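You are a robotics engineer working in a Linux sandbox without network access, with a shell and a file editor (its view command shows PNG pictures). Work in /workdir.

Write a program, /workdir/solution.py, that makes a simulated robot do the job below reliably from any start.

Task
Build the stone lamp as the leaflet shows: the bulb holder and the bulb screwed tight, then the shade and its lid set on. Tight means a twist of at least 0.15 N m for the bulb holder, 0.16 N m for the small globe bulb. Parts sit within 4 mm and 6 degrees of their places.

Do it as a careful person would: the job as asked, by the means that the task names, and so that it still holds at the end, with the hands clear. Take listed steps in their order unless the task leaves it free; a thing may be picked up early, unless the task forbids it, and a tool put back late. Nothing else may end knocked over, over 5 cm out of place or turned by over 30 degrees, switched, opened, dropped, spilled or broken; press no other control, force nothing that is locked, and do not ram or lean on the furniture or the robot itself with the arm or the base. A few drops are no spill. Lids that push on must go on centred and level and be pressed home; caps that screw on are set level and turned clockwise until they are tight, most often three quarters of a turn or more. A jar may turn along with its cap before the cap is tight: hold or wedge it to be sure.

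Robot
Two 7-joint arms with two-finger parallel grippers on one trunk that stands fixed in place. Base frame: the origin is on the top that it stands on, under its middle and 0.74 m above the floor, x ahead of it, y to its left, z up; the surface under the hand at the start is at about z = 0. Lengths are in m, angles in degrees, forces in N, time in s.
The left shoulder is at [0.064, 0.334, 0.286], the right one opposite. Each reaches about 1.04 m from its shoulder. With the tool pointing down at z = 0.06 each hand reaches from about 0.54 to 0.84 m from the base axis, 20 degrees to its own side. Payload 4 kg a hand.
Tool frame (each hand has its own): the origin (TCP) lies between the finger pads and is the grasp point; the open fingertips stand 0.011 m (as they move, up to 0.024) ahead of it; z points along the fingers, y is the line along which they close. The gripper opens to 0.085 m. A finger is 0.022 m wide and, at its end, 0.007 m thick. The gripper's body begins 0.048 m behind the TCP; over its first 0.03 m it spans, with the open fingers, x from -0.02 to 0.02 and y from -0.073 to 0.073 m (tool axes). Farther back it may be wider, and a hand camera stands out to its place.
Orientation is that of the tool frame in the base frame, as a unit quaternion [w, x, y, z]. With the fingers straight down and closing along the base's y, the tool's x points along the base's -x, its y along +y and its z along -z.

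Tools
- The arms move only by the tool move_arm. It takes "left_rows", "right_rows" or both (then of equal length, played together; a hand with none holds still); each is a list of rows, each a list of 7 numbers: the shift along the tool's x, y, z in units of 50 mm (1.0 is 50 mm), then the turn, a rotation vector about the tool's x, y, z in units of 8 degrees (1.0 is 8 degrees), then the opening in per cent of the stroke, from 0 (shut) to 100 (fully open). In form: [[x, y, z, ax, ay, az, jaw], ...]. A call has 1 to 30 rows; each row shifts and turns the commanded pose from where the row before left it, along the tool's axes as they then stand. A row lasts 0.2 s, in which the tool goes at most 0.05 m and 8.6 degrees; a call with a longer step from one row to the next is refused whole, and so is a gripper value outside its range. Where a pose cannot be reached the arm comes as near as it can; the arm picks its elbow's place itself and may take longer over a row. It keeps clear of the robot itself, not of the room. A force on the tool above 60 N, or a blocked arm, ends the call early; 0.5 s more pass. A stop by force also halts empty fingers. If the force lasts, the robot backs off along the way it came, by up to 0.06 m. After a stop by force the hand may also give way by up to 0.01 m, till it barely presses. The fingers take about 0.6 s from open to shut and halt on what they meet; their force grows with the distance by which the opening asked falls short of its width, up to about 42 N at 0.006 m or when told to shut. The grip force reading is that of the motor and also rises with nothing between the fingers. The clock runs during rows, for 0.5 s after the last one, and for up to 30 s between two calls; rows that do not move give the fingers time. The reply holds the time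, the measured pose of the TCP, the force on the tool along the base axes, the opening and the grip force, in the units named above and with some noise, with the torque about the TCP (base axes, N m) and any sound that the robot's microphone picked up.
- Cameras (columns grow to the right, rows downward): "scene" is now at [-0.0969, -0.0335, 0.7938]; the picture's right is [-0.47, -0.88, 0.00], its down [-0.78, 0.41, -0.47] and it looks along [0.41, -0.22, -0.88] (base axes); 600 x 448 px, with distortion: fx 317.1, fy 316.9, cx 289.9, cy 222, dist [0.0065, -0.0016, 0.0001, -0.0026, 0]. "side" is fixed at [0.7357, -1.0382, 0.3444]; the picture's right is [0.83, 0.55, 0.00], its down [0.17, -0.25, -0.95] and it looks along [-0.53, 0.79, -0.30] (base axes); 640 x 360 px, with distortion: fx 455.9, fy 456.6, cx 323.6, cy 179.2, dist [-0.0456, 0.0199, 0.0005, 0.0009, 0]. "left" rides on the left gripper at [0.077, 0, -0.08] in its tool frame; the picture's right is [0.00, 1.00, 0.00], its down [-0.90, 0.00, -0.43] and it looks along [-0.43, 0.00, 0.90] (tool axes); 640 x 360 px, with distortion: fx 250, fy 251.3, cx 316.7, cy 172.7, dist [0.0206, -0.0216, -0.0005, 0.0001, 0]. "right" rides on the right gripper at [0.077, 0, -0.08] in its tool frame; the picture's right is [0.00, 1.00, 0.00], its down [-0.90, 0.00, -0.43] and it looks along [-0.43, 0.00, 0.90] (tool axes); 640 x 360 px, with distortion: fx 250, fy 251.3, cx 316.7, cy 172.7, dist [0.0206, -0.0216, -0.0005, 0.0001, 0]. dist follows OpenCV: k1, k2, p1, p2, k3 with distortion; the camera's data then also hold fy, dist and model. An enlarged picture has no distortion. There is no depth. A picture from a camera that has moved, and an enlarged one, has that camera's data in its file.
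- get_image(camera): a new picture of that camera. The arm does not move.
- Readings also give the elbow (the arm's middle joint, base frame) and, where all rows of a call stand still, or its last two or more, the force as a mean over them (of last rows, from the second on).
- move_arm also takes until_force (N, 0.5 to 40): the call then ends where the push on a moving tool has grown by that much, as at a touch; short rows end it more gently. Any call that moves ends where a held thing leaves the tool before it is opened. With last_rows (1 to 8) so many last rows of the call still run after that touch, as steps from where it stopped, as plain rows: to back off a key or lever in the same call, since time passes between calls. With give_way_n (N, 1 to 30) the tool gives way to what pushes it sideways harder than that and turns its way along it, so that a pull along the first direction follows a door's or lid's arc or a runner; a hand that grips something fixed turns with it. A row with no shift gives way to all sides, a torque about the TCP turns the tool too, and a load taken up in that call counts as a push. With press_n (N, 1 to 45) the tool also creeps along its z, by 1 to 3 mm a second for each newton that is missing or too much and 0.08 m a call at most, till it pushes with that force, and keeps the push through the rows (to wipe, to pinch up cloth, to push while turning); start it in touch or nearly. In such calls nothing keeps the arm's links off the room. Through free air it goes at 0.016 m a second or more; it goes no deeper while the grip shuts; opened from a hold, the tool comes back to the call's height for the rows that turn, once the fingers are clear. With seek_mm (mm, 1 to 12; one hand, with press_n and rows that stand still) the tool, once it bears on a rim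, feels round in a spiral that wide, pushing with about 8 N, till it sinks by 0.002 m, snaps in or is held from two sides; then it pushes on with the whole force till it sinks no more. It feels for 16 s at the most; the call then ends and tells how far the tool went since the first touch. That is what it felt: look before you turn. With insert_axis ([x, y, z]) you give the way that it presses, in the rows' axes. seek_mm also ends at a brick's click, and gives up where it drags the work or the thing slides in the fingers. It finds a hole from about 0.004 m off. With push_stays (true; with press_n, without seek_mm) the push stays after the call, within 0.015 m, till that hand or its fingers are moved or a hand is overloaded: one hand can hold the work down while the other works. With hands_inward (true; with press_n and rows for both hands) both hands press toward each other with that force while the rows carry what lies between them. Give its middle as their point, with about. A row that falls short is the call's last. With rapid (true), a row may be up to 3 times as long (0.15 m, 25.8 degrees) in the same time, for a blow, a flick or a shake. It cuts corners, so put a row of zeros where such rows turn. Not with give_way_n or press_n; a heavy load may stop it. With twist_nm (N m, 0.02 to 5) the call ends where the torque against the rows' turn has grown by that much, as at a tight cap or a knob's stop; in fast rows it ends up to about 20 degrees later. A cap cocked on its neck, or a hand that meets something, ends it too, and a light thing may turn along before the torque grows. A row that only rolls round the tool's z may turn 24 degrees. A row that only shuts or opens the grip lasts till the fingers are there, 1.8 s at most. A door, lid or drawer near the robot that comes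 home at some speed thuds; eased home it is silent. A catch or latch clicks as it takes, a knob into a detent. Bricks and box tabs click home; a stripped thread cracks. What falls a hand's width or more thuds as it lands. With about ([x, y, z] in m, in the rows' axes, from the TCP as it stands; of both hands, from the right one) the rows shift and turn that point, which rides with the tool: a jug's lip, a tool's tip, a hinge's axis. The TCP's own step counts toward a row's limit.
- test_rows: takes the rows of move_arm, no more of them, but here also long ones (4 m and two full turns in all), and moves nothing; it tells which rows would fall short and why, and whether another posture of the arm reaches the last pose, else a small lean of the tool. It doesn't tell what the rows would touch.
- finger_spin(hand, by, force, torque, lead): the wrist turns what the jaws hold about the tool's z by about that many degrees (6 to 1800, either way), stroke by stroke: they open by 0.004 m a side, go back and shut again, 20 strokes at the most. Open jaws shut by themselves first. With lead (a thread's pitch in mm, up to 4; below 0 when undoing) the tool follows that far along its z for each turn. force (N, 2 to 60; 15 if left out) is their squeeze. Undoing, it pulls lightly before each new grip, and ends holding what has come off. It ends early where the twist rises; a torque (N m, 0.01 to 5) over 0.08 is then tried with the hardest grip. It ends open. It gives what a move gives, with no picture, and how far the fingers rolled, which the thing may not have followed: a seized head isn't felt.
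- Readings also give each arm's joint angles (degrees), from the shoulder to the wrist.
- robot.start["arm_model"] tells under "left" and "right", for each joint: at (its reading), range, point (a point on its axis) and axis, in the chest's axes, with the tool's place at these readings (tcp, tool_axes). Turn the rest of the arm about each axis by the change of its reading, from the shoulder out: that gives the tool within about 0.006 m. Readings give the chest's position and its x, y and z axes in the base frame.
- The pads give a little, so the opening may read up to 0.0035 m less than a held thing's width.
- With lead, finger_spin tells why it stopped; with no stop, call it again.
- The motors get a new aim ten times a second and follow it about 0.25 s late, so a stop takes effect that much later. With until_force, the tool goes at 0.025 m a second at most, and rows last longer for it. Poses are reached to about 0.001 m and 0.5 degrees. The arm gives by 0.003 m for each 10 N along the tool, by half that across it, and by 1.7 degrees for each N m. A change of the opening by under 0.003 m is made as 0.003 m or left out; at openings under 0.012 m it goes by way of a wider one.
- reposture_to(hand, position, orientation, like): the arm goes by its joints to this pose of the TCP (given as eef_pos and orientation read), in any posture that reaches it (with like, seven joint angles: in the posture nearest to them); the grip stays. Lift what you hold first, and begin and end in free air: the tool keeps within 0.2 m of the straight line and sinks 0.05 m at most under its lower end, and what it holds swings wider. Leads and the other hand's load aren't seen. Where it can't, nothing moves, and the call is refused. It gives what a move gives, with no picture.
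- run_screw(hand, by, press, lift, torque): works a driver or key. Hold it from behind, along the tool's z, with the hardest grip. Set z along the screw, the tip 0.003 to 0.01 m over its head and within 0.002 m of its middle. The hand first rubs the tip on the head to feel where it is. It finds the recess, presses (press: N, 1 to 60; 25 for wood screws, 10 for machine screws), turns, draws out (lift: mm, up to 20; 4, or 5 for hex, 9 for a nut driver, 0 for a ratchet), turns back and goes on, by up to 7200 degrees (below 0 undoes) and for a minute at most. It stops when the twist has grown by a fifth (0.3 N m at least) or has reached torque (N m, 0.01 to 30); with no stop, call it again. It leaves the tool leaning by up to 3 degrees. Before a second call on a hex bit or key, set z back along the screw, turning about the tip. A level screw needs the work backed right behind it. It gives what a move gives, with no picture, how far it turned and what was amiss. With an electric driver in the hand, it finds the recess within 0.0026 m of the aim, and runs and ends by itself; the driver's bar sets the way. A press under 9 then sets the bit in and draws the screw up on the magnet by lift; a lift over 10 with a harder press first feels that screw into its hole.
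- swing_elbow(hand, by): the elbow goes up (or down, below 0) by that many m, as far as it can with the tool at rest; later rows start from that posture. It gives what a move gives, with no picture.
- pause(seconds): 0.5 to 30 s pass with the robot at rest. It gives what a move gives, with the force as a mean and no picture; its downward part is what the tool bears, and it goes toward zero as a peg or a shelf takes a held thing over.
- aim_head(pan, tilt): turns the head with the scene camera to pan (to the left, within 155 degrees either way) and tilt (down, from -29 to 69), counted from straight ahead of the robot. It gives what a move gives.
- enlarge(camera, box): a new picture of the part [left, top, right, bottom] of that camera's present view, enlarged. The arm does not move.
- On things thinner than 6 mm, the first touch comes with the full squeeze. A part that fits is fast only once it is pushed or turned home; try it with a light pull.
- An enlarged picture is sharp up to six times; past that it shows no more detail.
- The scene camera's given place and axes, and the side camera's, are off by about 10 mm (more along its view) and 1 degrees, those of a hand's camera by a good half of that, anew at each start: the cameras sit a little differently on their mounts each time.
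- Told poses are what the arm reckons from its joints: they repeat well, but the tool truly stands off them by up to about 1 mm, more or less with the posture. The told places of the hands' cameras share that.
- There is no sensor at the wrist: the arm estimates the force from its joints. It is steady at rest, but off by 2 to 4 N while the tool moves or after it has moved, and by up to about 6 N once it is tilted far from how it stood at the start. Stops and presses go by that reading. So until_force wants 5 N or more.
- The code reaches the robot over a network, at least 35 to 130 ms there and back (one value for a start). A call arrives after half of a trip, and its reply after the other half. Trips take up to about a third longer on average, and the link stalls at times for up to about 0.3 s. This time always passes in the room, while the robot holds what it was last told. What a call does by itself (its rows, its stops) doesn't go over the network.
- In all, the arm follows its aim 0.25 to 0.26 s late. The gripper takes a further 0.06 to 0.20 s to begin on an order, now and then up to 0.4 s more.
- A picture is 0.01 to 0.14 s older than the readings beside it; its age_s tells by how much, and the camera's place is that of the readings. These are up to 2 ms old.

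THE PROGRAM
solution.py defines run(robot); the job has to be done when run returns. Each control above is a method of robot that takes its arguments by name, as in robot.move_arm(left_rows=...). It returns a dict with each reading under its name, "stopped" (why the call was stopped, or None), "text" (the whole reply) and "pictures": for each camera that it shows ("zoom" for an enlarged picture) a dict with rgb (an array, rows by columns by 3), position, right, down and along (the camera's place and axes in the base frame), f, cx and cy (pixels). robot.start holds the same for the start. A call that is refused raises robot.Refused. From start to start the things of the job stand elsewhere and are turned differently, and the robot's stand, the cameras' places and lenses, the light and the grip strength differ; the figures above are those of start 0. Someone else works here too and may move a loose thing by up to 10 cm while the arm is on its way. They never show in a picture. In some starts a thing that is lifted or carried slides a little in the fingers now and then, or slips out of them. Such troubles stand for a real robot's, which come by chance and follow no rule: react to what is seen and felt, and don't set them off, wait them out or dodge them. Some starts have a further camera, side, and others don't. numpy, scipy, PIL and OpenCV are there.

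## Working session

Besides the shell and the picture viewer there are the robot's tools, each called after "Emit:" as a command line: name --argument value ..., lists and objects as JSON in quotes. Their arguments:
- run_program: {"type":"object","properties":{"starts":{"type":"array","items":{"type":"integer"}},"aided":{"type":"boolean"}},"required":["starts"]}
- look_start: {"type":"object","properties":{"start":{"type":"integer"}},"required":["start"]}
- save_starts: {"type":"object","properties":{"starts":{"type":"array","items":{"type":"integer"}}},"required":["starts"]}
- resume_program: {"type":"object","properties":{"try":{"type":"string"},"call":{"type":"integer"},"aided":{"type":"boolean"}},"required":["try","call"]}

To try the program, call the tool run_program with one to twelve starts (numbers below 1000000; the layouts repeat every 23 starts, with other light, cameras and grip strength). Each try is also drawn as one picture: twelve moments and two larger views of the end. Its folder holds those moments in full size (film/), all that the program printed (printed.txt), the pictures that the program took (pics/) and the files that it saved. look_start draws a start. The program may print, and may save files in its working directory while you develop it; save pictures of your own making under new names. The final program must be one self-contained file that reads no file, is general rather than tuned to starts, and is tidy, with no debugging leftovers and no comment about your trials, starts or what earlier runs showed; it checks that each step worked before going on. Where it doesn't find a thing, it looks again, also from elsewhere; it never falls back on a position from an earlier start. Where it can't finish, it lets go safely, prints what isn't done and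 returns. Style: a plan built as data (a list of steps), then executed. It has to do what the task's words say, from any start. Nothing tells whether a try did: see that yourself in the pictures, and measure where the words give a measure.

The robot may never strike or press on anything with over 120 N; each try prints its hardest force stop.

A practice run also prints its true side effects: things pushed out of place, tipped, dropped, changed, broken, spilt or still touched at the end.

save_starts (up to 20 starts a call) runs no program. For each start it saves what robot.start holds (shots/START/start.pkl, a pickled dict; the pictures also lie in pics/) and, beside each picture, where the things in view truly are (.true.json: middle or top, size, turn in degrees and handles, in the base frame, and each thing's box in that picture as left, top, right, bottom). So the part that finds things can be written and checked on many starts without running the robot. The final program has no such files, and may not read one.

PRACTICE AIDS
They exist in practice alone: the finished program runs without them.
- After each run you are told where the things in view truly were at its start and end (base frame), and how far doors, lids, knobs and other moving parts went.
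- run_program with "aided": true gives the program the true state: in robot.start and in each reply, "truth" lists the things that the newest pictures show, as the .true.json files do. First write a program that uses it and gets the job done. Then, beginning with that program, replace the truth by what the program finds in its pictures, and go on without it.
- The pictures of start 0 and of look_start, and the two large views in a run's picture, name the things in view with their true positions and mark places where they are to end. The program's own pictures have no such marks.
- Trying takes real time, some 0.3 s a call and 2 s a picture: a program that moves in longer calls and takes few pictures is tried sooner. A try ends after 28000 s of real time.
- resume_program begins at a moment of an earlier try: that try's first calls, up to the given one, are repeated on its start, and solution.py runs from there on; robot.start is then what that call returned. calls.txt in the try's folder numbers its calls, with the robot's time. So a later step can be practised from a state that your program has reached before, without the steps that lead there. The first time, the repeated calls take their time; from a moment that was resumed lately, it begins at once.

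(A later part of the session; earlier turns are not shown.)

Emit:
run_program --starts '[92,93,94,95,96,97,98,99,100,101,102,103]'

```text
start 92: the program ran to its end; ended at 791 s after 378 calls; force stops 0; side effects: none; picture: runs/050_start92/film.png
truly, at the start (base frame, m): green stone disc middle [0.409, -0.009, 0.019], turned -180.0 degrees; brass spacer middle [0.458, -0.504, 0.017], turned -87.0 degrees; red stone disc middle [0.304, 0.035, 0.019], turned -160.0 degrees; brass spacer middle [0.417, -0.529, 0.017], turned 83.0 degrees; blue stone disc middle [0.28, -0.363, 0.019], turned -167.0 degrees; brass spacer middle [0.501, -0.466, 0.017], turned -122.0 degrees; yellow stone disc middle [0.322, 0.14, 0.007], turned -10.0 degrees; brass spacer middle [0.398, -0.421, 0.017], turned 121.0 degrees; purple stone disc middle [0.475, -0.084, 0.019], turned -130.0 degrees; brass spacer middle [0.358, -0.632, 0.005], turned 119.0 degrees; white stone disc middle [0.239, -0.046, 0.014], turned 131.0 degrees; amber lamp shade middle [0.375, -0.344, 0.051], turned 177.0 degrees; brass shade lid middle [0.503, -0.595, 0.026], turned -30.0 degrees; bulb holder middle [0.302, -0.454, 0.03], turned 170.0 degrees; small globe bulb middle [0.431, -0.6, 0.025], turned -3.0 degrees; lamp leaflet middle [0.627, -0.03, 0.133], turned -90.0 degrees
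truly, at the end (base frame, m): green stone disc middle [0.345, -0.215, 0.048], turned 179.0 degrees; brass spacer middle [0.345, -0.215, 0.125], turned -41.0 degrees; red stone disc middle [0.345, -0.215, 0.07], turned 141.0 degrees; brass spacer middle [0.345, -0.215, 0.146], turned 139.0 degrees; blue stone disc middle [0.345, -0.215, 0.092], turned -152.0 degrees; brass spacer middle [0.345, -0.215, 0.103], turned -79.0 degrees; yellow stone disc middle [0.345, -0.215, 0.114], turned -9.0 degrees; brass spacer middle [0.345, -0.215, 0.081], turned 151.0 degrees; purple stone disc middle [0.345, -0.215, 0.135], turned -159.0 degrees; brass spacer middle [0.346, -0.215, 0.059], turned 155.0 degrees; white stone disc middle [0.239, -0.046, 0.014], turned 131.0 degrees; amber lamp shade middle [0.375, -0.344, 0.051], turned 177.0 degrees; brass shade lid middle [0.503, -0.595, 0.026], turned -30.0 degrees; bulb holder middle [0.302, -0.454, 0.03], turned 170.0 degrees; small globe bulb middle [0.431, -0.6, 0.025], turned -3.0 degrees
Done: put the green stone on.
Done: put the spacer on.
Done: put the red stone on.
Done: put the spacer on.
Done: put the blue stone on.
Done: put the spacer on.
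Done: put the yellow stone on.
Done: put the spacer on.
Done: put the purple stone on.
Done: put the spacer on.
Trying again to put the white stone on: there is no clear way for the left hand.
Trying again to put the white stone on: there is no clear way for the left hand.
Trying again to put the white stone on: there is no clear way for the left hand.
Trying again to put the white stone on: there is no clear way for the left hand.
Trying again to put the white stone on: there is no clear way for the left hand.
Trying again to put the white stone on: there is no clear way for the left hand.
Trying again to put the white stone on: there is no clear way for the left hand.
Trying again to put the white stone on: there is no clear way for the left hand.
Trying again to put the white stone on: there is no clear way for the left hand.
Trying again to put the white stone on: there is no clear way for the left hand.
Stopped: it did not work in several attempts. Not done: put the white stone on; put the holder on; screw the holder tight; put the bulb on; screw the bulb tight; put the shade on; put the lid on.

start 93: the program ran to its end; ended at 1369 s after 738 calls; force stops 0; side effects: none; picture: runs/050_start93/film.png
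truly, at the start (base frame, m): green stone disc middle [0.34, 0.485, 0.019], turned -90.0 degrees; brass spacer middle [0.354, 0.044, 0.017], turned 76.0 degrees; red stone disc middle [0.373, 0.605, 0.019], turned -52.0 degrees; brass spacer middle [0.31, 0.192, 0.017], turned 123.0 degrees; blue stone disc middle [0.164, 0.415, 0.019], turned -150.0 degrees; brass spacer middle [0.375, 0.19, 0.017], turned 139.0 degrees; yellow stone disc middle [0.164, 0.493, 0.019], turned -177.0 degrees; brass spacer middle [0.36, -0.168, 0.005], turned 47.0 degrees; purple stone disc middle [0.367, 0.397, 0.019], turned 100.0 degrees; brass spacer middle [0.257, 0.185, 0.017], turned 128.0 degrees; white stone disc middle [0.264, 0.478, 0.019], turned 119.0 degrees; amber lamp shade middle [0.39, 0.118, 0.051], turned -11.0 degrees; brass shade lid middle [0.426, -0.099, 0.021], turned -77.0 degrees; bulb holder middle [0.192, 0.005, 0.03], turned -45.0 degrees; small globe bulb middle [0.253, 0.098, 0.025], turned 36.0 degrees; lamp leaflet middle [0.532, 0.46, 0.133], turned -90.0 degrees
truly, at the end (base frame, m): green stone disc middle [0.245, 0.286, 0.047], turned -33.0 degrees; brass spacer middle [0.245, 0.286, 0.08], turned 103.0 degrees; red stone disc middle [0.245, 0.286, 0.069], turned -147.0 degrees; brass spacer middle [0.245, 0.286, 0.124], turned 42.0 degrees; blue stone disc middle [0.246, 0.286, 0.091], turned 174.0 degrees; brass spacer middle [0.246, 0.286, 0.102], turned -75.0 degrees; yellow stone disc middle [0.245, 0.286, 0.113], turned 178.0 degrees; brass spacer middle [0.245, 0.286, 0.058], turned 45.0 degrees; purple stone disc middle [0.245, 0.286, 0.135], turned 108.0 degrees; brass spacer middle [0.245, 0.286, 0.146], turned -104.0 degrees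; white stone disc middle [0.245, 0.286, 0.157], turned 141.0 degrees; amber lamp shade middle [0.245, 0.285, 0.205], turned 20.0 degrees; brass shade lid middle [0.245, 0.285, 0.256], turned -33.0 degrees; bulb holder middle [0.245, 0.286, 0.181], turned -96.0 degrees; small globe bulb middle [0.245, 0.286, 0.213], turned -20.0 degrees
truly, parts that move: iron heat dial turns from 0 (shut) to 270 (open) degrees: 0 at the start, 0 to 0 on the way, 0 at the end
Done: put the green stone on.
Done: put the spacer on.
Done: put the red stone on.
Done: put the spacer on.
Done: put the blue stone on.
Done: put the spacer on.
Done: put the yellow stone on.
Done: put the spacer on.
Done: put the purple stone on.
Done: put the spacer on.
Done: put the white stone on.
Done: put the holder on.
Done: screw the holder tight.
Done: put the bulb on.
Done: screw the bulb tight.
Done: put the shade on.
Done: put the lid on.

start 94: the program ran to its end; ended at 1376 s after 723 calls; force stops 0; side effects: none; picture: runs/050_start94/film.png
truly, at the start (base frame, m): green stone disc middle [0.38, 0.431, 0.019], turned -167.0 degrees; brass spacer middle [0.357, 0.072, 0.017], turned -112.0 degrees; red stone disc middle [0.227, 0.635, 0.013], turned 173.0 degrees; brass spacer middle [0.275, 0.163, 0.017], turned -165.0 degrees; blue stone disc middle [0.16, 0.456, 0.019], turned -177.0 degrees; brass spacer middle [0.357, 0.009, 0.017], turned 91.0 degrees; yellow stone disc middle [0.361, 0.584, 0.019], turned -95.0 degrees; brass spacer middle [0.392, 0.177, 0.017], turned -49.0 degrees; purple stone disc middle [0.386, 0.293, 0.019], turned -9.0 degrees; brass spacer middle [0.352, 0.233, 0.017], turned 122.0 degrees; white stone disc middle [0.141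, 0.566, 0.015], turned -153.0 degrees; amber lamp shade middle [0.286, -0.152, 0.039], turned -168.0 degrees; brass shade lid middle [0.287, 0.064, 0.026], turned 89.0 degrees; bulb holder middle [0.2, 0.074, 0.03], turned 105.0 degrees; small globe bulb middle [0.226, -0.029, 0.031], turned 48.0 degrees; lamp leaflet middle [0.527, 0.47, 0.133], turned -90.0 degrees
truly, at the end (base frame, m): green stone disc middle [0.247, 0.286, 0.047], turned -128.0 degrees; brass spacer middle [0.247, 0.287, 0.146], turned 143.0 degrees; red stone disc middle [0.247, 0.286, 0.069], turned -165.0 degrees; brass spacer middle [0.247, 0.286, 0.08], turned -158.0 degrees; blue stone disc middle [0.247, 0.286, 0.091], turned 158.0 degrees; brass spacer middle [0.247, 0.286, 0.102], turned -128.0 degrees; yellow stone disc middle [0.247, 0.286, 0.113], turned -154.0 degrees; brass spacer middle [0.247, 0.286, 0.058], turned -74.0 degrees; purple stone disc middle [0.247, 0.287, 0.135], turned 54.0 degrees; brass spacer middle [0.247, 0.286, 0.124], turned -175.0 degrees; white stone disc middle [0.247, 0.287, 0.157], turned 69.0 degrees; amber lamp shade middle [0.247, 0.286, 0.205], turned -111.0 degrees; brass shade lid middle [0.248, 0.286, 0.256], turned 134.0 degrees; bulb holder middle [0.247, 0.286, 0.181], turned 37.0 degrees; small globe bulb middle [0.247, 0.286, 0.213], turned 47.0 degrees
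truly, parts that move: iron heat dial turns from 0 (shut) to 270 (open) degrees: 0 at the start, 0 to 0 on the way, 0 at the end
Done: put the green stone on.
Done: put the spacer on.
Done: put the red stone on.
Done: put the spacer on.
Done: put the blue stone on.
Done: put the spacer on.
Done: put the yellow stone on.
Done: put the spacer on.
Done: put the purple stone on.
Done: put the spacer on.
Done: put the white stone on.
Done: put the holder on.
Done: screw the holder tight.
Done: put the bulb on.
Done: screw the bulb tight.
Done: put the shade on.
Done: put the lid on.

start 95: the program ran to its end; ended at 1245 s after 667 calls; force stops 0; side effects: none; picture: runs/050_start95/film.png
truly, at the start (base frame, m): green stone disc middle [0.325, 0.291, 0.019], turned -180.0 degrees; brass spacer middle [0.396, -0.234, 0.017], turned -140.0 degrees; red stone disc middle [0.167, 0.424, 0.014], turned -164.0 degrees; brass spacer middle [0.379, -0.338, 0.005], turned -26.0 degrees; blue stone disc middle [0.263, 0.391, 0.019], turned 131.0 degrees; brass spacer middle [0.226, -0.197, 0.017], turned -67.0 degrees; yellow stone disc middle [0.359, 0.362, 0.019], turned -90.0 degrees; brass spacer middle [0.418, 0.02, 0.011], turned -35.0 degrees; purple stone disc middle [0.392, 0.243, 0.019], turned -100.0 degrees; brass spacer middle [0.251, -0.017, 0.017], turned 34.0 degrees; white stone disc middle [0.202, 0.322, 0.019], turned -82.0 degrees; amber lamp shade middle [0.317, -0.261, 0.051], turned -142.0 degrees; brass shade lid middle [0.219, -0.332, 0.02], turned 84.0 degrees; bulb holder middle [0.371, 0.122, 0.03], turned 103.0 degrees; small globe bulb middle [0.229, -0.061, 0.025], turned 132.0 degrees; lamp leaflet middle [0.527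, 0.27, 0.133], turned -90.0 degrees
truly, at the end (base frame, m): green stone disc middle [0.246, 0.085, 0.047], turned -165.0 degrees; brass spacer middle [0.245, 0.085, 0.124], turned -148.0 degrees; red stone disc middle [0.245, 0.085, 0.069], turned -150.0 degrees; blue stone disc middle [0.245, 0.085, 0.091], turned 110.0 degrees; brass spacer middle [0.245, 0.084, 0.08], turned -87.0 degrees; yellow stone disc middle [0.245, 0.085, 0.113], turned -96.0 degrees; brass spacer middle [0.245, 0.085, 0.058], turned 125.0 degrees; purple stone disc middle [0.245, 0.085, 0.135], turned -17.0 degrees; brass spacer middle [0.245, 0.084, 0.146], turned 45.0 degrees; white stone disc middle [0.245, 0.085, 0.157], turned -120.0 degrees; amber lamp shade middle [0.244, 0.084, 0.205], turned -140.0 degrees; brass shade lid middle [0.244, 0.085, 0.256], turned 116.0 degrees; bulb holder middle [0.245, 0.085, 0.181], turned -49.0 degrees; small globe bulb middle [0.245, 0.085, 0.213], turned -34.0 degrees; lamp leaflet middle [0.527, 0.27, 0.133], turned -90.0 degrees
truly, parts that move: iron heat dial turns from 0 (shut) to 270 (open) degrees: 0 at the start, 0 to 0 on the way, 0 at the end
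Done: put the green stone on.
Done: put the spacer on.
Done: put the red stone on.
Done: put the spacer on.
Done: put the blue stone on.
Done: put the spacer on.
Done: put the yellow stone on.
Done: put the spacer on.
Done: put the purple stone on.
Done: put the spacer on.
Done: put the white stone on.
Done: put the holder on.
Done: screw the holder tight.
Done: put the bulb on.
Done: screw the bulb tight.
Done: put the shade on.
Done: put the lid on.

start 96: the program ran to its end; ended at 1409 s after 762 calls; force stops 0; side effects: none; picture: runs/050_start96/film.png
truly, at the start (base frame, m): green stone disc middle [0.34, 0.485, 0.019], turned -90.0 degrees; brass spacer middle [0.383, 0.149, 0.017], turned 126.0 degrees; red stone disc middle [0.372, 0.316, 0.019], turned -22.0 degrees; brass spacer middle [0.239, 0.19, 0.017], turned -103.0 degrees; blue stone disc middle [0.152, 0.463, 0.019], turned 34.0 degrees; brass spacer middle [0.338, 0.126, 0.017], turned 95.0 degrees; yellow stone disc middle [0.37, 0.637, 0.007], turned -138.0 degrees; brass spacer middle [0.409, 0.22, 0.017], turned 58.0 degrees; purple stone disc middle [0.386, 0.395, 0.019], turned -87.0 degrees; brass spacer middle [0.274, -0.117, 0.011], turned 146.0 degrees; white stone disc middle [0.26, 0.448, 0.019], turned -95.0 degrees; amber lamp shade middle [0.432, 0.037, 0.046], turned 63.0 degrees; brass shade lid middle [0.423, -0.094, 0.022], turned 21.0 degrees; bulb holder middle [0.211, 0.089, 0.03], turned -79.0 degrees; small globe bulb middle [0.22, -0.065, 0.044], turned -90.0 degrees; lamp leaflet middle [0.527, 0.47, 0.133], turned -90.0 degrees
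truly, at the end (base frame, m): green stone disc middle [0.245, 0.286, 0.047], turned -47.0 degrees; brass spacer middle [0.245, 0.286, 0.124], turned -166.0 degrees; red stone disc middle [0.245, 0.286, 0.069], turned 2.0 degrees; brass spacer middle [0.245, 0.287, 0.146], turned 25.0 degrees; blue stone disc middle [0.244, 0.286, 0.091], turned 15.0 degrees; brass spacer middle [0.245, 0.286, 0.102], turned -4.0 degrees; yellow stone disc middle [0.244, 0.286, 0.113], turned 167.0 degrees; brass spacer middle [0.244, 0.286, 0.08], turned 79.0 degrees; purple stone disc middle [0.245, 0.286, 0.135], turned -37.0 degrees; brass spacer middle [0.245, 0.286, 0.058], turned -6.0 degrees; white stone disc middle [0.244, 0.286, 0.157], turned -106.0 degrees; amber lamp shade middle [0.245, 0.285, 0.205], turned 91.0 degrees; brass shade lid middle [0.245, 0.285, 0.256], turned 49.0 degrees; bulb holder middle [0.245, 0.286, 0.181], turned 58.0 degrees; small globe bulb middle [0.245, 0.286, 0.213], turned -47.0 degrees
truly, parts that move: iron heat dial turns from 0 (shut) to 270 (open) degrees: 0 at the start, 0 to 0 on the way, 0 at the end
Done: put the green stone on.
Done: put the spacer on.
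Trying again to put the red stone on: the red stone slipped out of the right hand.
Done: put the red stone on.
Done: put the spacer on.
Done: put the blue stone on.
Done: put the spacer on.
Done: put the yellow stone on.
Done: put the spacer on.
Done: put the purple stone on.
Done: put the spacer on.
Done: put the white stone on.
Done: put the holder on.
Done: screw the holder tight.
Trying again to put the bulb on: the left hand does not reach a pose it needs.
Done: put the bulb on.
Done: screw the bulb tight.
Done: put the shade on.
Done: put the lid on.

start 97: the program ran to its end; ended at 1277 s after 680 calls; force stops 0; side effects: none; picture: runs/050_start97/film.png
truly, at the start (base frame, m): green stone disc middle [0.473, 0.005, 0.019], turned -62.0 degrees; brass spacer middle [0.523, -0.297, 0.005], turned -18.0 degrees; red stone disc middle [0.383, 0.119, 0.016], turned 149.0 degrees; brass spacer middle [0.408, -0.409, 0.017], turned 167.0 degrees; blue stone disc middle [0.451, -0.135, 0.019], turned 177.0 degrees; brass spacer middle [0.341, -0.405, 0.017], turned -176.0 degrees; yellow stone disc middle [0.483, 0.138, 0.007], turned 85.0 degrees; brass spacer middle [0.469, -0.284, 0.017], turned 173.0 degrees; purple stone disc middle [0.245, 0.053, 0.017], turned 140.0 degrees; brass spacer middle [0.419, -0.633, 0.005], turned 64.0 degrees; white stone disc middle [0.238, -0.108, 0.014], turned -95.0 degrees; amber lamp shade middle [0.338, -0.333, 0.051], turned 76.0 degrees; brass shade lid middle [0.392, -0.478, 0.026], turned -90.0 degrees; bulb holder middle [0.302, -0.47, 0.03], turned -90.0 degrees; small globe bulb middle [0.555, -0.518, 0.014], turned -100.0 degrees; lamp leaflet middle [0.627, -0.03, 0.133],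 turned -90.0 degrees
truly, at the end (base frame, m): green stone disc middle [0.345, -0.216, 0.047], turned -78.0 degrees; brass spacer middle [0.345, -0.216, 0.102], turned -56.0 degrees; red stone disc middle [0.345, -0.215, 0.069], turned 70.0 degrees; brass spacer middle [0.346, -0.216, 0.146], turned -172.0 degrees; blue stone disc middle [0.345, -0.216, 0.091], turned -175.0 degrees; brass spacer middle [0.346, -0.216, 0.124], turned -138.0 degrees; yellow stone disc middle [0.345, -0.216, 0.113], turned -28.0 degrees; brass spacer middle [0.346, -0.216, 0.08], turned 168.0 degrees; purple stone disc middle [0.345, -0.216, 0.135], turned 45.0 degrees; brass spacer middle [0.345, -0.215, 0.058], turned 93.0 degrees; white stone disc middle [0.345, -0.216, 0.157], turned -30.0 degrees; amber lamp shade middle [0.346, -0.217, 0.205], turned 106.0 degrees; brass shade lid middle [0.346, -0.217, 0.256], turned -30.0 degrees; bulb holder middle [0.345, -0.216, 0.181], turned -152.0 degrees; small globe bulb middle [0.345, -0.216, 0.213], turned 76.0 degrees
Done: put the green stone on.
Done: put the spacer on.
Done: put the red stone on.
Done: put the spacer on.
Done: put the blue stone on.
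Done: put the spacer on.
Done: put the yellow stone on.
Done: put the spacer on.
Done: put the purple stone on.
Done: put the spacer on.
Done: put the white stone on.
Done: put the holder on.
Done: screw the holder tight.
Done: put the bulb on.
Done: screw the bulb tight.
Done: put the shade on.
Done: put the lid on.

start 98: the program ran to its end; ended at 1240 s after 678 calls; force stops 0; side effects: none; picture: runs/050_start98/film.png
truly, at the start (base frame, m): green stone disc middle [0.336, 0.351, 0.019], turned -173.0 degrees; brass spacer middle [0.267, -0.22, 0.017], turned 154.0 degrees; red stone disc middle [0.219, 0.266, 0.019], turned -48.0 degrees; brass spacer middle [0.407, -0.059, 0.017], turned 109.0 degrees; blue stone disc middle [0.178, 0.163, 0.019], turned 34.0 degrees; brass spacer middle [0.388, -0.294, 0.017], turned -114.0 degrees; yellow stone disc middle [0.241, 0.37, 0.015], turned 25.0 degrees; brass spacer middle [0.238, -0.06, 0.017], turned 69.0 degrees; purple stone disc middle [0.386, 0.048, 0.019], turned -78.0 degrees; brass spacer middle [0.42, -0.101, 0.011], turned 90.0 degrees; white stone disc middle [0.152, 0.364, 0.016], turned -25.0 degrees; amber lamp shade middle [0.376, -0.389, 0.045], turned -80.0 degrees; brass shade lid middle [0.396, -0.196, 0.026], turned -57.0 degrees; bulb holder middle [0.186, -0.15, 0.03], turned 151.0 degrees; small globe bulb middle [0.285, -0.351, 0.025], turned -114.0 degrees; lamp leaflet middle [0.524, 0.205, 0.133], turned -90.0 degrees
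truly, at the end (base frame, m): green stone disc middle [0.246, 0.035, 0.047], turned -159.0 degrees; brass spacer middle [0.245, 0.035, 0.102], turned 150.0 degrees; red stone disc middle [0.246, 0.035, 0.069], turned -52.0 degrees; brass spacer middle [0.246, 0.035, 0.058], turned 77.0 degrees; blue stone disc middle [0.245, 0.035, 0.091], turned 15.0 degrees; brass spacer middle [0.246, 0.034, 0.124], turned -105.0 degrees; yellow stone disc middle [0.246, 0.034, 0.113], turned -55.0 degrees; brass spacer middle [0.246, 0.034, 0.146], turned 76.0 degrees; purple stone disc middle [0.246, 0.034, 0.135], turned -56.0 degrees; brass spacer middle [0.246, 0.034, 0.08], turned -115.0 degrees; white stone disc middle [0.246, 0.034, 0.157], turned 10.0 degrees; amber lamp shade middle [0.246, 0.035, 0.205], turned 24.0 degrees; brass shade lid middle [0.247, 0.035, 0.256], turned -72.0 degrees; bulb holder middle [0.246, 0.035, 0.181], turned 59.0 degrees; small globe bulb middle [0.246, 0.035, 0.213], turned -16.0 degrees; lamp leaflet middle [0.524, 0.205, 0.133], turned -90.0 degrees
truly, parts that move: iron heat dial turns from 0 (shut) to 270 (open) degrees: 0 at the start, 0 to 0 on the way, 0 at the end
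Done: put the green stone on.
Done: put the spacer on.
Done: put the red stone on.
Done: put the spacer on.
Done: put the blue stone on.
Done: put the spacer on.
Done: put the yellow stone on.
Done: put the spacer on.
Done: put the purple stone on.
Done: put the spacer on.
Done: put the white stone on.
Done: put the holder on.
Done: screw the holder tight.
Done: put the bulb on.
Done: screw the bulb tight.
Done: put the shade on.
Done: put the lid on.

start 99: the program ran to its end; ended at 881 s after 445 calls; force stops 0; side effects: none; picture: runs/050_start99/film.png
truly, at the start (base frame, m): green stone disc middle [0.145, 0.079, 0.017], turned -8.0 degrees; brass spacer middle [0.281, -0.407, 0.017], turned -17.0 degrees; red stone disc middle [0.369, 0.092, 0.019], turned -100.0 degrees; brass spacer middle [0.313, -0.367, 0.017], turned 106.0 degrees; blue stone disc middle [0.285, 0.13, 0.013], turned -36.0 degrees; brass spacer middle [0.386, -0.494, 0.017], turned -56.0 degrees; yellow stone disc middle [0.371, -0.176, 0.019], turned 169.0 degrees; brass spacer middle [0.294, -0.328, 0.017], turned 179.0 degrees; purple stone disc middle [0.176, -0.329, 0.019], turned -77.0 degrees; brass spacer middle [0.228, -0.376, 0.017], turned 108.0 degrees; white stone disc middle [0.198, -0.077, 0.019], turned -155.0 degrees; amber lamp shade middle [0.378, -0.64, 0.039], turned -153.0 degrees; brass shade lid middle [0.292, -0.478, 0.026], turned -90.0 degrees; bulb holder middle [0.205, -0.451, 0.03], turned 22.0 degrees; small globe bulb middle [0.375, -0.371, 0.025], turned -103.0 degrees; lamp leaflet middle [0.527, -0.03, 0.133], turned -90.0 degrees
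truly, at the end (base frame, m): green stone disc middle [0.245, -0.215, 0.048], turned 53.0 degrees; brass spacer middle [0.245, -0.215, 0.081], turned -32.0 degrees; red stone disc middle [0.246, -0.215, 0.07], turned 81.0 degrees; brass spacer middle [0.245, -0.215, 0.103], turned 47.0 degrees; blue stone disc middle [0.246, -0.215, 0.092], turned -88.0 degrees; brass spacer middle [0.245, -0.215, 0.059], turned -11.0 degrees; yellow stone disc middle [0.245, -0.215, 0.114], turned -176.0 degrees; brass spacer middle [0.245, -0.215, 0.125], turned 176.0 degrees; purple stone disc middle [0.245, -0.215, 0.136], turned -65.0 degrees; brass spacer middle [0.243, -0.19, 0.081], turned -136.0 degrees; white stone disc middle [0.198, -0.077, 0.019], turned -155.0 degrees; amber lamp shade middle [0.378, -0.64, 0.039], turned -153.0 degrees; brass shade lid middle [0.292, -0.478, 0.026], turned -90.0 degrees; bulb holder middle [0.205, -0.451, 0.03], turned 22.0 degrees; small globe bulb middle [0.375, -0.371, 0.025], turned -103.0 degrees
truly, parts that move: iron heat dial turns from 0 (shut) to 270 (open) degrees: 0 at the start, 0 to 0 on the way, 0 at the end
Done: put the green stone on.
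Done: put the spacer on.
Done: put the red stone on.
Trying again to put the spacer on: the spacer slipped out of the left hand.
Trying again to put the spacer on: it is not on the lamp.
Done: put the spacer on.
Trying again to put the blue stone on: the blue stone slipped out of the left hand.
Done: put the blue stone on.
Done: put the spacer on.
Done: put the yellow stone on.
Done: put the spacer on.
Trying again to put the purple stone on: the purple stone was hemmed in and had to be slid out first.
Done: put the purple stone on.
Trying again to put the spacer on: no hand can get at the spacer.
Stopped: the spacer is nowhere to be seen. Not done: put the spacer on; put the white stone on; put the holder on; screw the holder tight; put the bulb on; screw the bulb tight; put the shade on; put the lid on.

start 100: the program ran to its end; ended at 1463 s after 817 calls; force stops 0; side effects: none; picture: runs/050_start100/film.png
truly, at the start (base frame, m): green stone disc middle [0.364, -0.192, 0.019], turned 59.0 degrees; brass spacer middle [0.329, -0.545, 0.017], turned 26.0 degrees; red stone disc middle [0.28, 0.133, 0.013], turned -123.0 degrees; brass spacer middle [0.287, -0.545, 0.017], turned -151.0 degrees; blue stone disc middle [0.183, -0.008, 0.019], turned 105.0 degrees; brass spacer middle [0.22, -0.36, 0.017], turned -100.0 degrees; yellow stone disc middle [0.358, 0.129, 0.013], turned 175.0 degrees; brass spacer middle [0.249, -0.638, 0.005], turned 134.0 degrees; purple stone disc middle [0.229, -0.106, 0.019], turned -73.0 degrees; brass spacer middle [0.325, -0.373, 0.017], turned -128.0 degrees; white stone disc middle [0.085, -0.014, 0.007], turned 40.0 degrees; amber lamp shade middle [0.394, -0.652, 0.039], turned 84.0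 degrees; brass shade lid middle [0.337, -0.478, 0.026], turned 179.0 degrees; bulb holder middle [0.199, -0.48, 0.03], turned -173.0 degrees; small globe bulb middle [0.398, -0.415, 0.026], turned -56.0 degrees; lamp leaflet middle [0.529, -0.03, 0.133], turned -90.0 degrees
truly, at the end (base frame, m): green stone disc middle [0.246, -0.216, 0.047], turned 27.0 degrees; brass spacer middle [0.246, -0.215, 0.146], turned 52.0 degrees; red stone disc middle [0.245, -0.216, 0.069], turned -12.0 degrees; brass spacer middle [0.246, -0.216, 0.124], turned -122.0 degrees; blue stone disc middle [0.246, -0.216, 0.091], turned 107.0 degrees; brass spacer middle [0.245, -0.216, 0.08], turned -111.0 degrees; yellow stone disc middle [0.246, -0.216, 0.113], turned -34.0 degrees; brass spacer middle [0.246, -0.215, 0.058], turned -142.0 degrees; purple stone disc middle [0.246, -0.216, 0.135], turned -119.0 degrees; brass spacer middle [0.245, -0.216, 0.102], turned -142.0 degrees; white stone disc middle [0.246, -0.216, 0.157], turned 81.0 degrees; amber lamp shade middle [0.247, -0.216, 0.205], turned 158.0 degrees; brass shade lid middle [0.246, -0.216, 0.256], turned -111.0 degrees; bulb holder middle [0.246, -0.216, 0.181], turned 180.0 degrees; small globe bulb middle [0.246, -0.216, 0.213], turned 41.0 degrees
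truly, parts that move: iron heat dial turns from 0 (shut) to 270 (open) degrees: 0 at the start, 0 to 0 on the way, 0 at the end
Done: put the green stone on.
Done: put the spacer on.
Done: put the red stone on.
Done: put the spacer on.
Done: put the blue stone on.
Done: put the spacer on.
Done: put the yellow stone on.
Done: put the spacer on.
Done: put the purple stone on.
Done: put the spacer on.
Done: put the white stone on.
Done: put the holder on.
Done: screw the holder tight.
Done: put the bulb on.
Done: screw the bulb tight.
Done: put the shade on.
Done: put the lid on.

start 101: the program ran to its end; ended at 1386 s after 809 calls; force stops 0; side effects: none; picture: runs/050_start101/film.png
truly, at the start (base frame, m): green stone disc middle [0.3, 0.445, 0.019], turned 167.0 degrees; brass spacer middle [0.365, 0.172, 0.017], turned -64.0 degrees; red stone disc middle [0.281, 0.638, 0.007], turned -69.0 degrees; brass spacer middle [0.24, 0.193, 0.017], turned 94.0 degrees; blue stone disc middle [0.188, 0.395, 0.019], turned 14.0 degrees; brass spacer middle [0.319, 0.154, 0.017], turned -154.0 degrees; yellow stone disc middle [0.213, 0.542, 0.019], turned -93.0 degrees; brass spacer middle [0.367, 0.259, 0.017], turned 161.0 degrees; purple stone disc middle [0.388, 0.367, 0.019], turned -111.0 degrees; brass spacer middle [0.381, -0.14, 0.005], turned -68.0 degrees; white stone disc middle [0.371, 0.449, 0.019], turned -13.0 degrees; amber lamp shade middle [0.219, -0.143, 0.039], turned -169.0 degrees; brass shade lid middle [0.229, 0.121, 0.026], turned -80.0 degrees; bulb holder middle [0.187, 0.02, 0.03], turned -164.0 degrees; small globe bulb middle [0.316, 0.036, 0.025], turned -57.0 degrees; lamp leaflet middle [0.527,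 0.47, 0.133], turned -90.0 degrees
truly, at the end (base frame, m): green stone disc middle [0.245, 0.286, 0.047], turned -149.0 degrees; brass spacer middle [0.245, 0.286, 0.102], turned -18.0 degrees; red stone disc middle [0.246, 0.286, 0.069], turned -136.0 degrees; brass spacer middle [0.245, 0.286, 0.146], turned -145.0 degrees; blue stone disc middle [0.245, 0.286, 0.091], turned 2.0 degrees; brass spacer middle [0.246, 0.286, 0.124], turned -93.0 degrees; yellow stone disc middle [0.245, 0.286, 0.113], turned -167.0 degrees; brass spacer middle [0.246, 0.287, 0.08], turned 176.0 degrees; purple stone disc middle [0.245, 0.286, 0.135], turned -66.0 degrees; brass spacer middle [0.245, 0.286, 0.058], turned 108.0 degrees; white stone disc middle [0.246, 0.286, 0.157], turned 1.0 degrees; amber lamp shade middle [0.246, 0.286, 0.205], turned -109.0 degrees; brass shade lid middle [0.247, 0.285, 0.256], turned -35.0 degrees; bulb holder middle [0.245, 0.286, 0.181], turned -34.0 degrees; small globe bulb middle [0.245, 0.286, 0.213], turned -84.0 degrees
truly, parts that move: iron heat dial turns from 0 (shut) to 270 (open) degrees: 0 at the start, 0 to 0 on the way, 0 at the end
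Trying again to put the green stone on: the right hand does not get where it should.
Done: put the green stone on.
Done: put the spacer on.
Done: put the red stone on.
Done: put the spacer on.
Done: put the blue stone on.
Done: put the spacer on.
Done: put the yellow stone on.
Done: put the spacer on.
Done: put the purple stone on.
Done: put the spacer on.
Done: put the white stone on.
Done: put the holder on.
Done: screw the holder tight.
Done: put the bulb on.
Done: screw the bulb tight.
Done: put the shade on.
Done: put the lid on.

start 102: the program ran to its end; ended at 1380 s after 793 calls; force stops 0; side effects: none; picture: runs/050_start102/film.png
truly, at the start (base frame, m): green stone disc middle [0.236, 0.056, 0.015], turned 100.0 degrees; brass spacer middle [0.338, -0.403, 0.017], turned 105.0 degrees; red stone disc middle [0.444, -0.056, 0.019], turned 133.0 degrees; brass spacer middle [0.451, -0.335, 0.017], turned -33.0 degrees; blue stone disc middle [0.481, 0.046, 0.019], turned 94.0 degrees; brass spacer middle [0.508, -0.552, 0.017], turned 120.0 degrees; yellow stone disc middle [0.414, 0.14, 0.007], turned -161.0 degrees; brass spacer middle [0.414, -0.632, 0.005], turned -122.0 degrees; purple stone disc middle [0.465, -0.147, 0.019], turned -123.0 degrees; brass spacer middle [0.337, -0.656, 0.005], turned -130.0 degrees; white stone disc middle [0.242, -0.191, 0.015], turned 7.0 degrees; amber lamp shade middle [0.445, -0.568, 0.051], turned -90.0 degrees; brass shade lid middle [0.392, -0.478, 0.026], turned -90.0 degrees; bulb holder middle [0.294, -0.481, 0.03], turned 47.0 degrees; small globe bulb middle [0.386, -0.404, 0.026], turned 174.0 degrees; lamp leaflet middle [0.625, -0.058, 0.133], turned -89.0 degrees
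truly, at the end (base frame, m): green stone disc middle [0.347, -0.218, 0.047], turned 132.0 degrees; brass spacer middle [0.347, -0.218, 0.124], turned 128.0 degrees; red stone disc middle [0.347, -0.219, 0.069], turned 131.0 degrees; brass spacer middle [0.346, -0.219, 0.058], turned -34.0 degrees; blue stone disc middle [0.347, -0.219, 0.091], turned 44.0 degrees; brass spacer middle [0.346, -0.218, 0.146], turned 156.0 degrees; yellow stone disc middle [0.347, -0.218, 0.113], turned 103.0 degrees; brass spacer middle [0.347, -0.218, 0.102], turned -68.0 degrees; purple stone disc middle [0.346, -0.218, 0.135], turned -161.0 degrees; brass spacer middle [0.346, -0.219, 0.08], turned -42.0 degrees; white stone disc middle [0.346, -0.218, 0.157], turned 73.0 degrees; amber lamp shade middle [0.347, -0.218, 0.205], turned -30.0 degrees; brass shade lid middle [0.348, -0.218, 0.256], turned -30.0 degrees; bulb holder middle [0.346, -0.218, 0.181], turned -7.0 degrees; small globe bulb middle [0.346, -0.218, 0.213], turned 151.0 degrees
Done: put the green stone on.
Done: put the spacer on.
Done: put the red stone on.
Done: put the spacer on.
Done: put the blue stone on.
Done: put the spacer on.
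Done: put the yellow stone on.
Done: put the spacer on.
Done: put the purple stone on.
Done: put the spacer on.
Done: put the white stone on.
Done: put the holder on.
Done: screw the holder tight.
Trying again to put the bulb on: the bulb in the fingers and the lamp are not plain to see.
Done: put the bulb on.
Done: screw the bulb tight.
Done: put the shade on.
Done: put the lid on.

start 103: the program ran to its end; ended at 1334 s after 734 calls; force stops 0; side effects: none; picture: runs/050_start103/film.png
truly, at the start (base frame, m): green stone disc middle [0.162, 0.101, 0.019], turned 85.0 degrees; brass spacer middle [0.255, -0.361, 0.017], turned -166.0 degrees; red stone disc middle [0.288, 0.137, 0.007], turned 79.0 degrees; brass spacer middle [0.424, -0.577, 0.005], turned -21.0 degrees; blue stone disc middle [0.177, -0.097, 0.019], turned 109.0 degrees; brass spacer middle [0.297, -0.382, 0.017], turned -135.0 degrees; yellow stone disc middle [0.382, 0.071, 0.019], turned 95.0 degrees; brass spacer middle [0.225, -0.526, 0.017], turned -57.0 degrees; purple stone disc middle [0.391, -0.155, 0.019], turned 88.0 degrees; brass spacer middle [0.377, -0.542, 0.017], turned 6.0 degrees; white stone disc middle [0.203, 0.004, 0.019], turned -105.0 degrees; amber lamp shade middle [0.389, -0.34, 0.051], turned -47.0 degrees; brass shade lid middle [0.31, -0.559, 0.026], turned 161.0 degrees; bulb holder middle [0.182, -0.39, 0.03], turned -114.0 degrees; small globe bulb middle [0.272, -0.681, 0.013], turned 145.0 degrees; lamp leaflet middle [0.527, -0.03, 0.133], turned -90.0 degrees
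truly, at the end (base frame, m): green stone disc middle [0.246, -0.217, 0.047], turned 95.0 degrees; brass spacer middle [0.246, -0.216, 0.124], turned -163.0 degrees; red stone disc middle [0.246, -0.217, 0.069], turned -105.0 degrees; brass spacer middle [0.245, -0.217, 0.08], turned 94.0 degrees; blue stone disc middle [0.246, -0.217, 0.091], turned 88.0 degrees; brass spacer middle [0.246, -0.217, 0.146], turned 154.0 degrees; yellow stone disc middle [0.245, -0.217, 0.113], turned -77.0 degrees; brass spacer middle [0.246, -0.216, 0.058], turned -90.0 degrees; purple stone disc middle [0.246, -0.216, 0.135], turned 62.0 degrees; brass spacer middle [0.245, -0.217, 0.102], turned 28.0 degrees; white stone disc middle [0.246, -0.217, 0.157], turned -117.0 degrees; amber lamp shade middle [0.246, -0.216, 0.205], turned -1.0 degrees; brass shade lid middle [0.246, -0.216, 0.256], turned -110.0 degrees; bulb holder middle [0.246, -0.217, 0.181], turned 123.0 degrees; small globe bulb middle [0.246, -0.217, 0.213], turned 170.0 degrees
Done: put the green stone on.
Done: put the spacer on.
Done: put the red stone on.
Trying again to put the spacer on: the jaws closed to 0 mm, which is not the spacer's width.
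Done: put the spacer on.
Done: put the blue stone on.
Done: put the spacer on.
Done: put the yellow stone on.
Done: put the spacer on.
Done: put the purple stone on.
Done: put the spacer on.
Trying again to put the white stone on: the right hand does not reach a pose it needs.
Done: put the white stone on.
Done: put the holder on.
Done: screw the holder tight.
Done: put the bulb on.
Done: screw the bulb tight.
Done: put the shade on.
Done: put the lid on.
```

```bash
cd /workdir; ls runs/050_start92 runs/050_start92/pics | head -30; tail -45 runs/050_start92/calls.txt | cut -c1-220; cat tmp/dev.py; cat tmp/sh.py; cat tmp/res.py tmp/x12.py
```

```text
runs/050_start92:
calls.txt
film
film.png
pics
printed.txt
solution.py

runs/050_start92/pics:
000_left.json
000_left.png
000_right.json
000_right.png
000_scene.json
000_scene.png
000_side.json
000_side.png
007_zoom.json
007_zoom.png
008_zoom.json
008_zoom.png
012_zoom.json
012_zoom.png
013_zoom.json
013_zoom.png
014_zoom.json
014_zoom.png
016_zoom.json
016_zoom.png
017_zoom.json
334 573.1 s move_arm
335 575.9 s move_arm
336 576.0 s enlarge
337 576.1 s enlarge
338 577.4 s enlarge
339 577.8 s enlarge
340 579.6 s enlarge
341 581.3 s enlarge
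342 582.7 s enlarge
343 586.7 s move_arm
344 586.8 s enlarge
345 589.6 s move_arm
346 589.7 s enlarge
347 590.1 s enlarge
348 611.9 s move_arm
349 612.6 s move_arm
350 612.7 s enlarge
351 633.2 s move_arm
352 634.1 s move_arm
353 634.2 s enlarge
354 654.4 s move_arm
355 655.3 s move_arm
356 655.4 s enlarge
357 674.1 s move_arm
358 674.9 s move_arm
359 675.0 s enlarge
360 694.8 s move_arm
361 695.6 s move_arm
362 695.7 s enlarge
363 713.1 s move_arm
364 713.9 s move_arm
365 714.0 s enlarge
366 732.1 s move_arm
367 732.9 s move_arm
368 733.0 s enlarge
369 750.7 s move_arm
370 751.5 s move_arm
371 751.6 s enlarge
372 769.3 s move_arm
373 770.1 s move_arm
374 770.2 s enlarge
375 787.4 s move_arm
376 788.2 s move_arm
377 788.3 s enlarge
378 790.5 s move_arm
import pickle, time, sys, traceback
LOG=[]; TRUTH={}; TAG=['']; DBG=open('dbg.txt','w')
def dbg(*a): print(*a,file=DBG,flush=True)
def _picture(self, box=(0,0,640,360)):
    r=self.robot.enlarge(camera=self.name, box=[float(v) for v in box]); p=r['pictures']['zoom']
    f=sys._getframe(); names=[]
    while f: names.append(f.f_code.co_name); f=f.f_back
    rm=self.room
    LOG.append(dict(tag=TAG[0],by=[n for n in names[1:9] if n not in('view','close_up','w') and n[0]!='<'][:3],cam=self.name,box=box,pic={k:v for k,v in p.items() if k!='rgb'},truth=r.get('truth'),
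        st={k:v for k,v in self.readings.items() if k.startswith(('left','right','t','chest')) and k not in('text','truth')},grey=self.grey,mount=(self.mount.p,self.mount.R),shape=p['rgb'].shape,
        room=_room(rm),held=self.held and (self.held.kind,_p(self.held.pose))))
    return p
Arm.picture=_picture
def _p(x): return None if x is None else (x.p,x.R)
def _room(r): return dict(board=_p(r.board),leaflet=_p(r.leaflet),lamp=_p(r.lamp),built=list(r.built),to_build=list(r.to_build),parts=[(p.kind,_p(p.pose),p.score) for p in r.parts])
def dump(b,name='state.pkl'):
    pickle.dump(dict(**_room(b.room),arms={a.name:dict(mount=_p(a.mount),grey=a.grey) for a in b.arms},readings={k:v for k,v in b.arms[0].readings.items() if k not in('pictures','truth')}),open(name,'wb'))
    pickle.dump(LOG,open('log.pkl','wb'))
def _wrap(owner,name,after):
    old=globals()[name] if owner is None else getattr(owner,name)
    def w(*a,**k):
        pre=after(None,a,k,None,True)
        r=old(*a,**k); after(r,a,k,pre,False); return r
    if owner is None: globals()[name]=w
    else: setattr(owner,name,w)
def mm(v): return np.round(np.asarray(v)*1e3,1).tolist()
def _lean(h): return round(float(np.degrees(np.arctan2(h.axis[0],-h.axis[2]))),1)
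NC=[0]
def _call(r,a,k,pre,first):
    if first: NC[0]+=1; return
    if r.get('stopped') or r.get('heard'): dbg('   !',a[0].name,a[1],[x for x in k if 'rows' not in x],r['t'],str(r.get('stopped'))[:70],r.get('heard') or '',mm(a[0].pose.p),r.get('fingers rolled') or '')
_wrap(Arm,'call',_call)
def _survey(r,a,k,pre,first):
    if not first: b=a[0]; dump(b,'survey.pkl'); dbg('survey',len(LOG),'missing',[k for k in SHAPES if b.room.missing(k)],' '.join(f"{p.kind[:3]}{p.score*100:.0f}" for p in b.room.parts))
_wrap(Builder,'survey',_survey)
def _end(r,a,k,pre,first):
    dump(a[0])
    if not first: _print('cpu',round(time.process_time()),'t',a[0].arms[0].readings['t'],'pics',len(LOG),'calls',NC[0],'built',len(a[0].room.built))
_wrap(Builder,'withdraw',_end)
def _aim(r,a,k,pre,first):
    if first: TAG[0]=f'{len(a[0].room.built)} {a[1].kind}'; return
    if r.slide is not None: dbg(TAG[0],r.arm.name,'SLIDE',mm(r.slide),'pic',len(LOG)-1,'at',mm(r.part.middle),'slant',round(180-r.tool.tilt)); return
    dbg(TAG[0],r.arm.name,'pic',len(LOG)-1,'at',mm(r.part.middle),'tilt',round(r.part.pose.tilt),'score',round(r.part.score,2),'lean',_lean(r.held),'slant',round(180-r.tool.tilt),'cost',round(r.cost,2),'space',mm(r.space),'slack',round(r.arm.slack(r.tool)),terr(r.part.kind,r.part.middle,3,r.part.pose))
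_wrap(Builder,'aim',_aim)
def _grip(r,a,k,pre,first):
    arm=a[1]
    if first: return arm.held.pose
    h=arm.held.pose; dbg('   grip pic',len(LOG)-1,'' if r else 'UNCLEAR','open',mm(arm.opening),'moved',mm(h.p-pre.p),'lean',_lean(h),terr(arm.held.kind,arm.held.shape.middle(arm.pose@h),3,arm.pose@h))
_wrap(Builder,'check_grip',_grip)
def _lg(r,a,k,pre,first):
    arm=a[1]
    if first and arm.held is not None: dbg('   release z',mm((arm.pose@arm.held.pose).p[2]-arm.room.lamp.p[2]),'F',arm.read('contact_force').round(1))
_wrap(Builder,'let_go',_lg)
def _insp(r,a,k,pre,first):
    if not first: dbg('   inspect pic',len(LOG)-1,r,INSP); INSP.clear()
INSP=[]
_wrap(Builder,'inspect',_insp)
def _merit(r,a,k,pre,first):
    if not first and sys._getframe(2).f_code.co_name=='inspect':
        L=sys._getframe(2).f_locals; d=a[0].middle(a[1])-L['target']; ray=unit(L['target']-a[2].camera.p)
        INSP.append(f"m{r:.2f} off{1e3*np.linalg.norm(np.cross(d,ray)):.1f} dz{1e3*(d-ray*(d@ray))[2]:.1f} tilt{a[1].tilt:.1f}")
_wrap(None,'merit',_merit)
def _tw(r,a,k,pre,first):
    if not first: DBG.write(f' {r:.2f}')
_wrap(Builder,'stroke',_tw)
def _sl(r,a,k,pre,first):
    if first: return a[0].room.lamp.p
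    dbg('   lamp pic',len(LOG)-1,'moved',mm((a[0].room.lamp.p-pre)[:2]),'score',round(r,2),terr('base',a[0].room.lamp.p,2))
_wrap(Builder,'sight_lamp',_sl)
def _lw(r,a,k,pre,first):
    if not first and not r: dbg('   NOT CAUGHT',mm((a[1].pose@a[1].held.pose).p-a[0].room.lamp.p))
_wrap(Builder,'lower',_lw)
def terr(kind,p,n=3,pose=None):
    T=LOG[-1]['truth']; T=T['things'] if isinstance(T,dict) else T
    key={'lid':'lid','shade':'lamp shade','bulb':'globe','base':'lamp base'}.get(kind,kind)
    T=[x for x in T or [] if key in x['name']]
    if not T: return ''
    x=min(T,key=lambda x:np.linalg.norm(np.array(x['centre'])-p))
    return f"err {mm((p-x['centre'])[:n])}"+('' if pose is None else f" tilt {pose.tilt:.0f}/{x.get('tilt')}")
_print=print
def print(*a,**k):
    if 'file' in k: return _print(*a,**k)
    dbg('##',len(LOG),*a)
    if not str(a[0]).startswith('Done'): _print(str(a[0])[:130])
exec(open('tmp/t1.py').read())
def roomof(l):
    S=l['room']; room=Room(); room.board,room.leaflet,room.lamp=U(S['board']),U(S['leaflet']),U(S['lamp'])
    room.built=list(S['built']); room.to_build=list(S['to_build']); room.parts=[Part(k,U(p),s) for k,p,s in S['parts']]; return room
def lv(l): return view(l,l['grey'],U(l['mount']))
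def armof(l,room):
    arms=[Arm(None,l['st'],room,n) for n in ('left','right')]; arms[0].other,arms[1].other=arms[::-1]
    a=[a for a in arms if a.name==l['cam']][0]; a.mount=U(l['mount']); a.grey=l['grey']; return a
if __name__=='__main__':
    L=load('runs/'+sys.argv[1]); ims=[]
    for i in sys.argv[3:]:
        raw=i.endswith('r'); i=int(i.strip('r')); l=L[i]; v=lv(l); nx=L[min(i+1,len(L)-1)]; room=roomof(nx); im=np.clip(v.rgb[...,::-1]*1.2,0,255).astype('u1').copy()
        T=room.things()+([(SHAPES[nx['held'][0]],toolpose(l)@U(nx['held'][1]))] if nx['held'] and l['held'] else [])
        for s,p in ([] if raw else T):
            P,A,O=s.lines(p.inward(v.camera.p),s.radius/8); P=p.outward(P); k=v.shows(P)&~hidden_by([t for t in T if t[1] is not p or t[0] is not s])(v,P)
            for q,o in zip(v.project(P)[k],O[k]): cv2.circle(im,(int(round(q[0]*16)),int(round(q[1]*16))),16,((0,255,0) if o else (255,0,255)),-1,cv2.LINE_AA,4)
        cv2.putText(im,f"{i} {l['by'][0]} {l['tag']}",(4,16),0,.6,(0,255,255),1); ims.append(cv2.resize(im,None,fx=.75,fy=.75,interpolation=cv2.INTER_AREA))
    sheet(ims,int(sys.argv[2]))
# res.py run:picindex ...  -> tmp/restore.py ; prints the call number of each picture
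import sys,pickle,base64,json; sys.path.insert(0,'tmp')
from load import load
D=[]
for a in sys.argv[1:]:
    r,i=a.split(':'); run='runs/'+r; L=load(run); i=int(i); l=L[i]; S=pickle.load(open(run+'/state.pkl','rb'))
    D.append(dict(room=l['room'],arms=S['arms'],held=l['held'],cam=l['cam'],key=list(l['st']['left_eef_pos'])+list(l['st']['right_eef_pos'])+[l['st']['t']*1e-3],
      lens={c:{q:json.load(open(f'{run}/pics/000_{c}.json'))[q] for q in('f','cx','cy')} for c in('left','right')}))
    print(r,'call',[x.split()[0] for x in open(run+'/calls.txt') if x.split()[-1]=='enlarge'][i],l['tag'],l['by'])
open('tmp/restore.py','w').write(f'''
import base64
def restore(robot):
    D=pickle.loads(base64.b64decode({base64.b64encode(pickle.dumps(D))!r})); U=lambda x:None if x is None else Pose(*x)
    st=robot.start; key=np.array(list(st['left_eef_pos'])+list(st['right_eef_pos'])+[st['t']*1e-3]); d=min(D,key=lambda d:np.linalg.norm(d['key']-key))
    st['pictures']=d['lens']
    b=Builder(robot); room=b.room; S=d['room']
    room.board,room.leaflet,room.lamp=U(S['board']),U(S['leaflet']),U(S['lamp']); room.built=S['built']; room.to_build=S['to_build']; room.parts=[Part(k,U(p),s) for k,p,s in S['parts']]
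    for a in b.arms:
        a.mount=U(d['arms'][a.name]['mount']); a.grey=d['arms'][a.name]['grey']; a.jaws=min(STROKE,a.opening)
        if a.name==d['cam']:
            b.busy=a
            if d['held']: a.held=Part(d['held'][0],U(d['held'][1])); a.jaws=0
    return b
''')

def run(robot):
    b=restore(robot); st=[s for s in PLAN if isinstance(s,Put)][len(b.room.built)]
    try: scan(b.busy); b.put(st); print(f'OK {st}')
    except Trouble as e: print(f'Stopped {st}: {e}')
    finally: b.withdraw()
```

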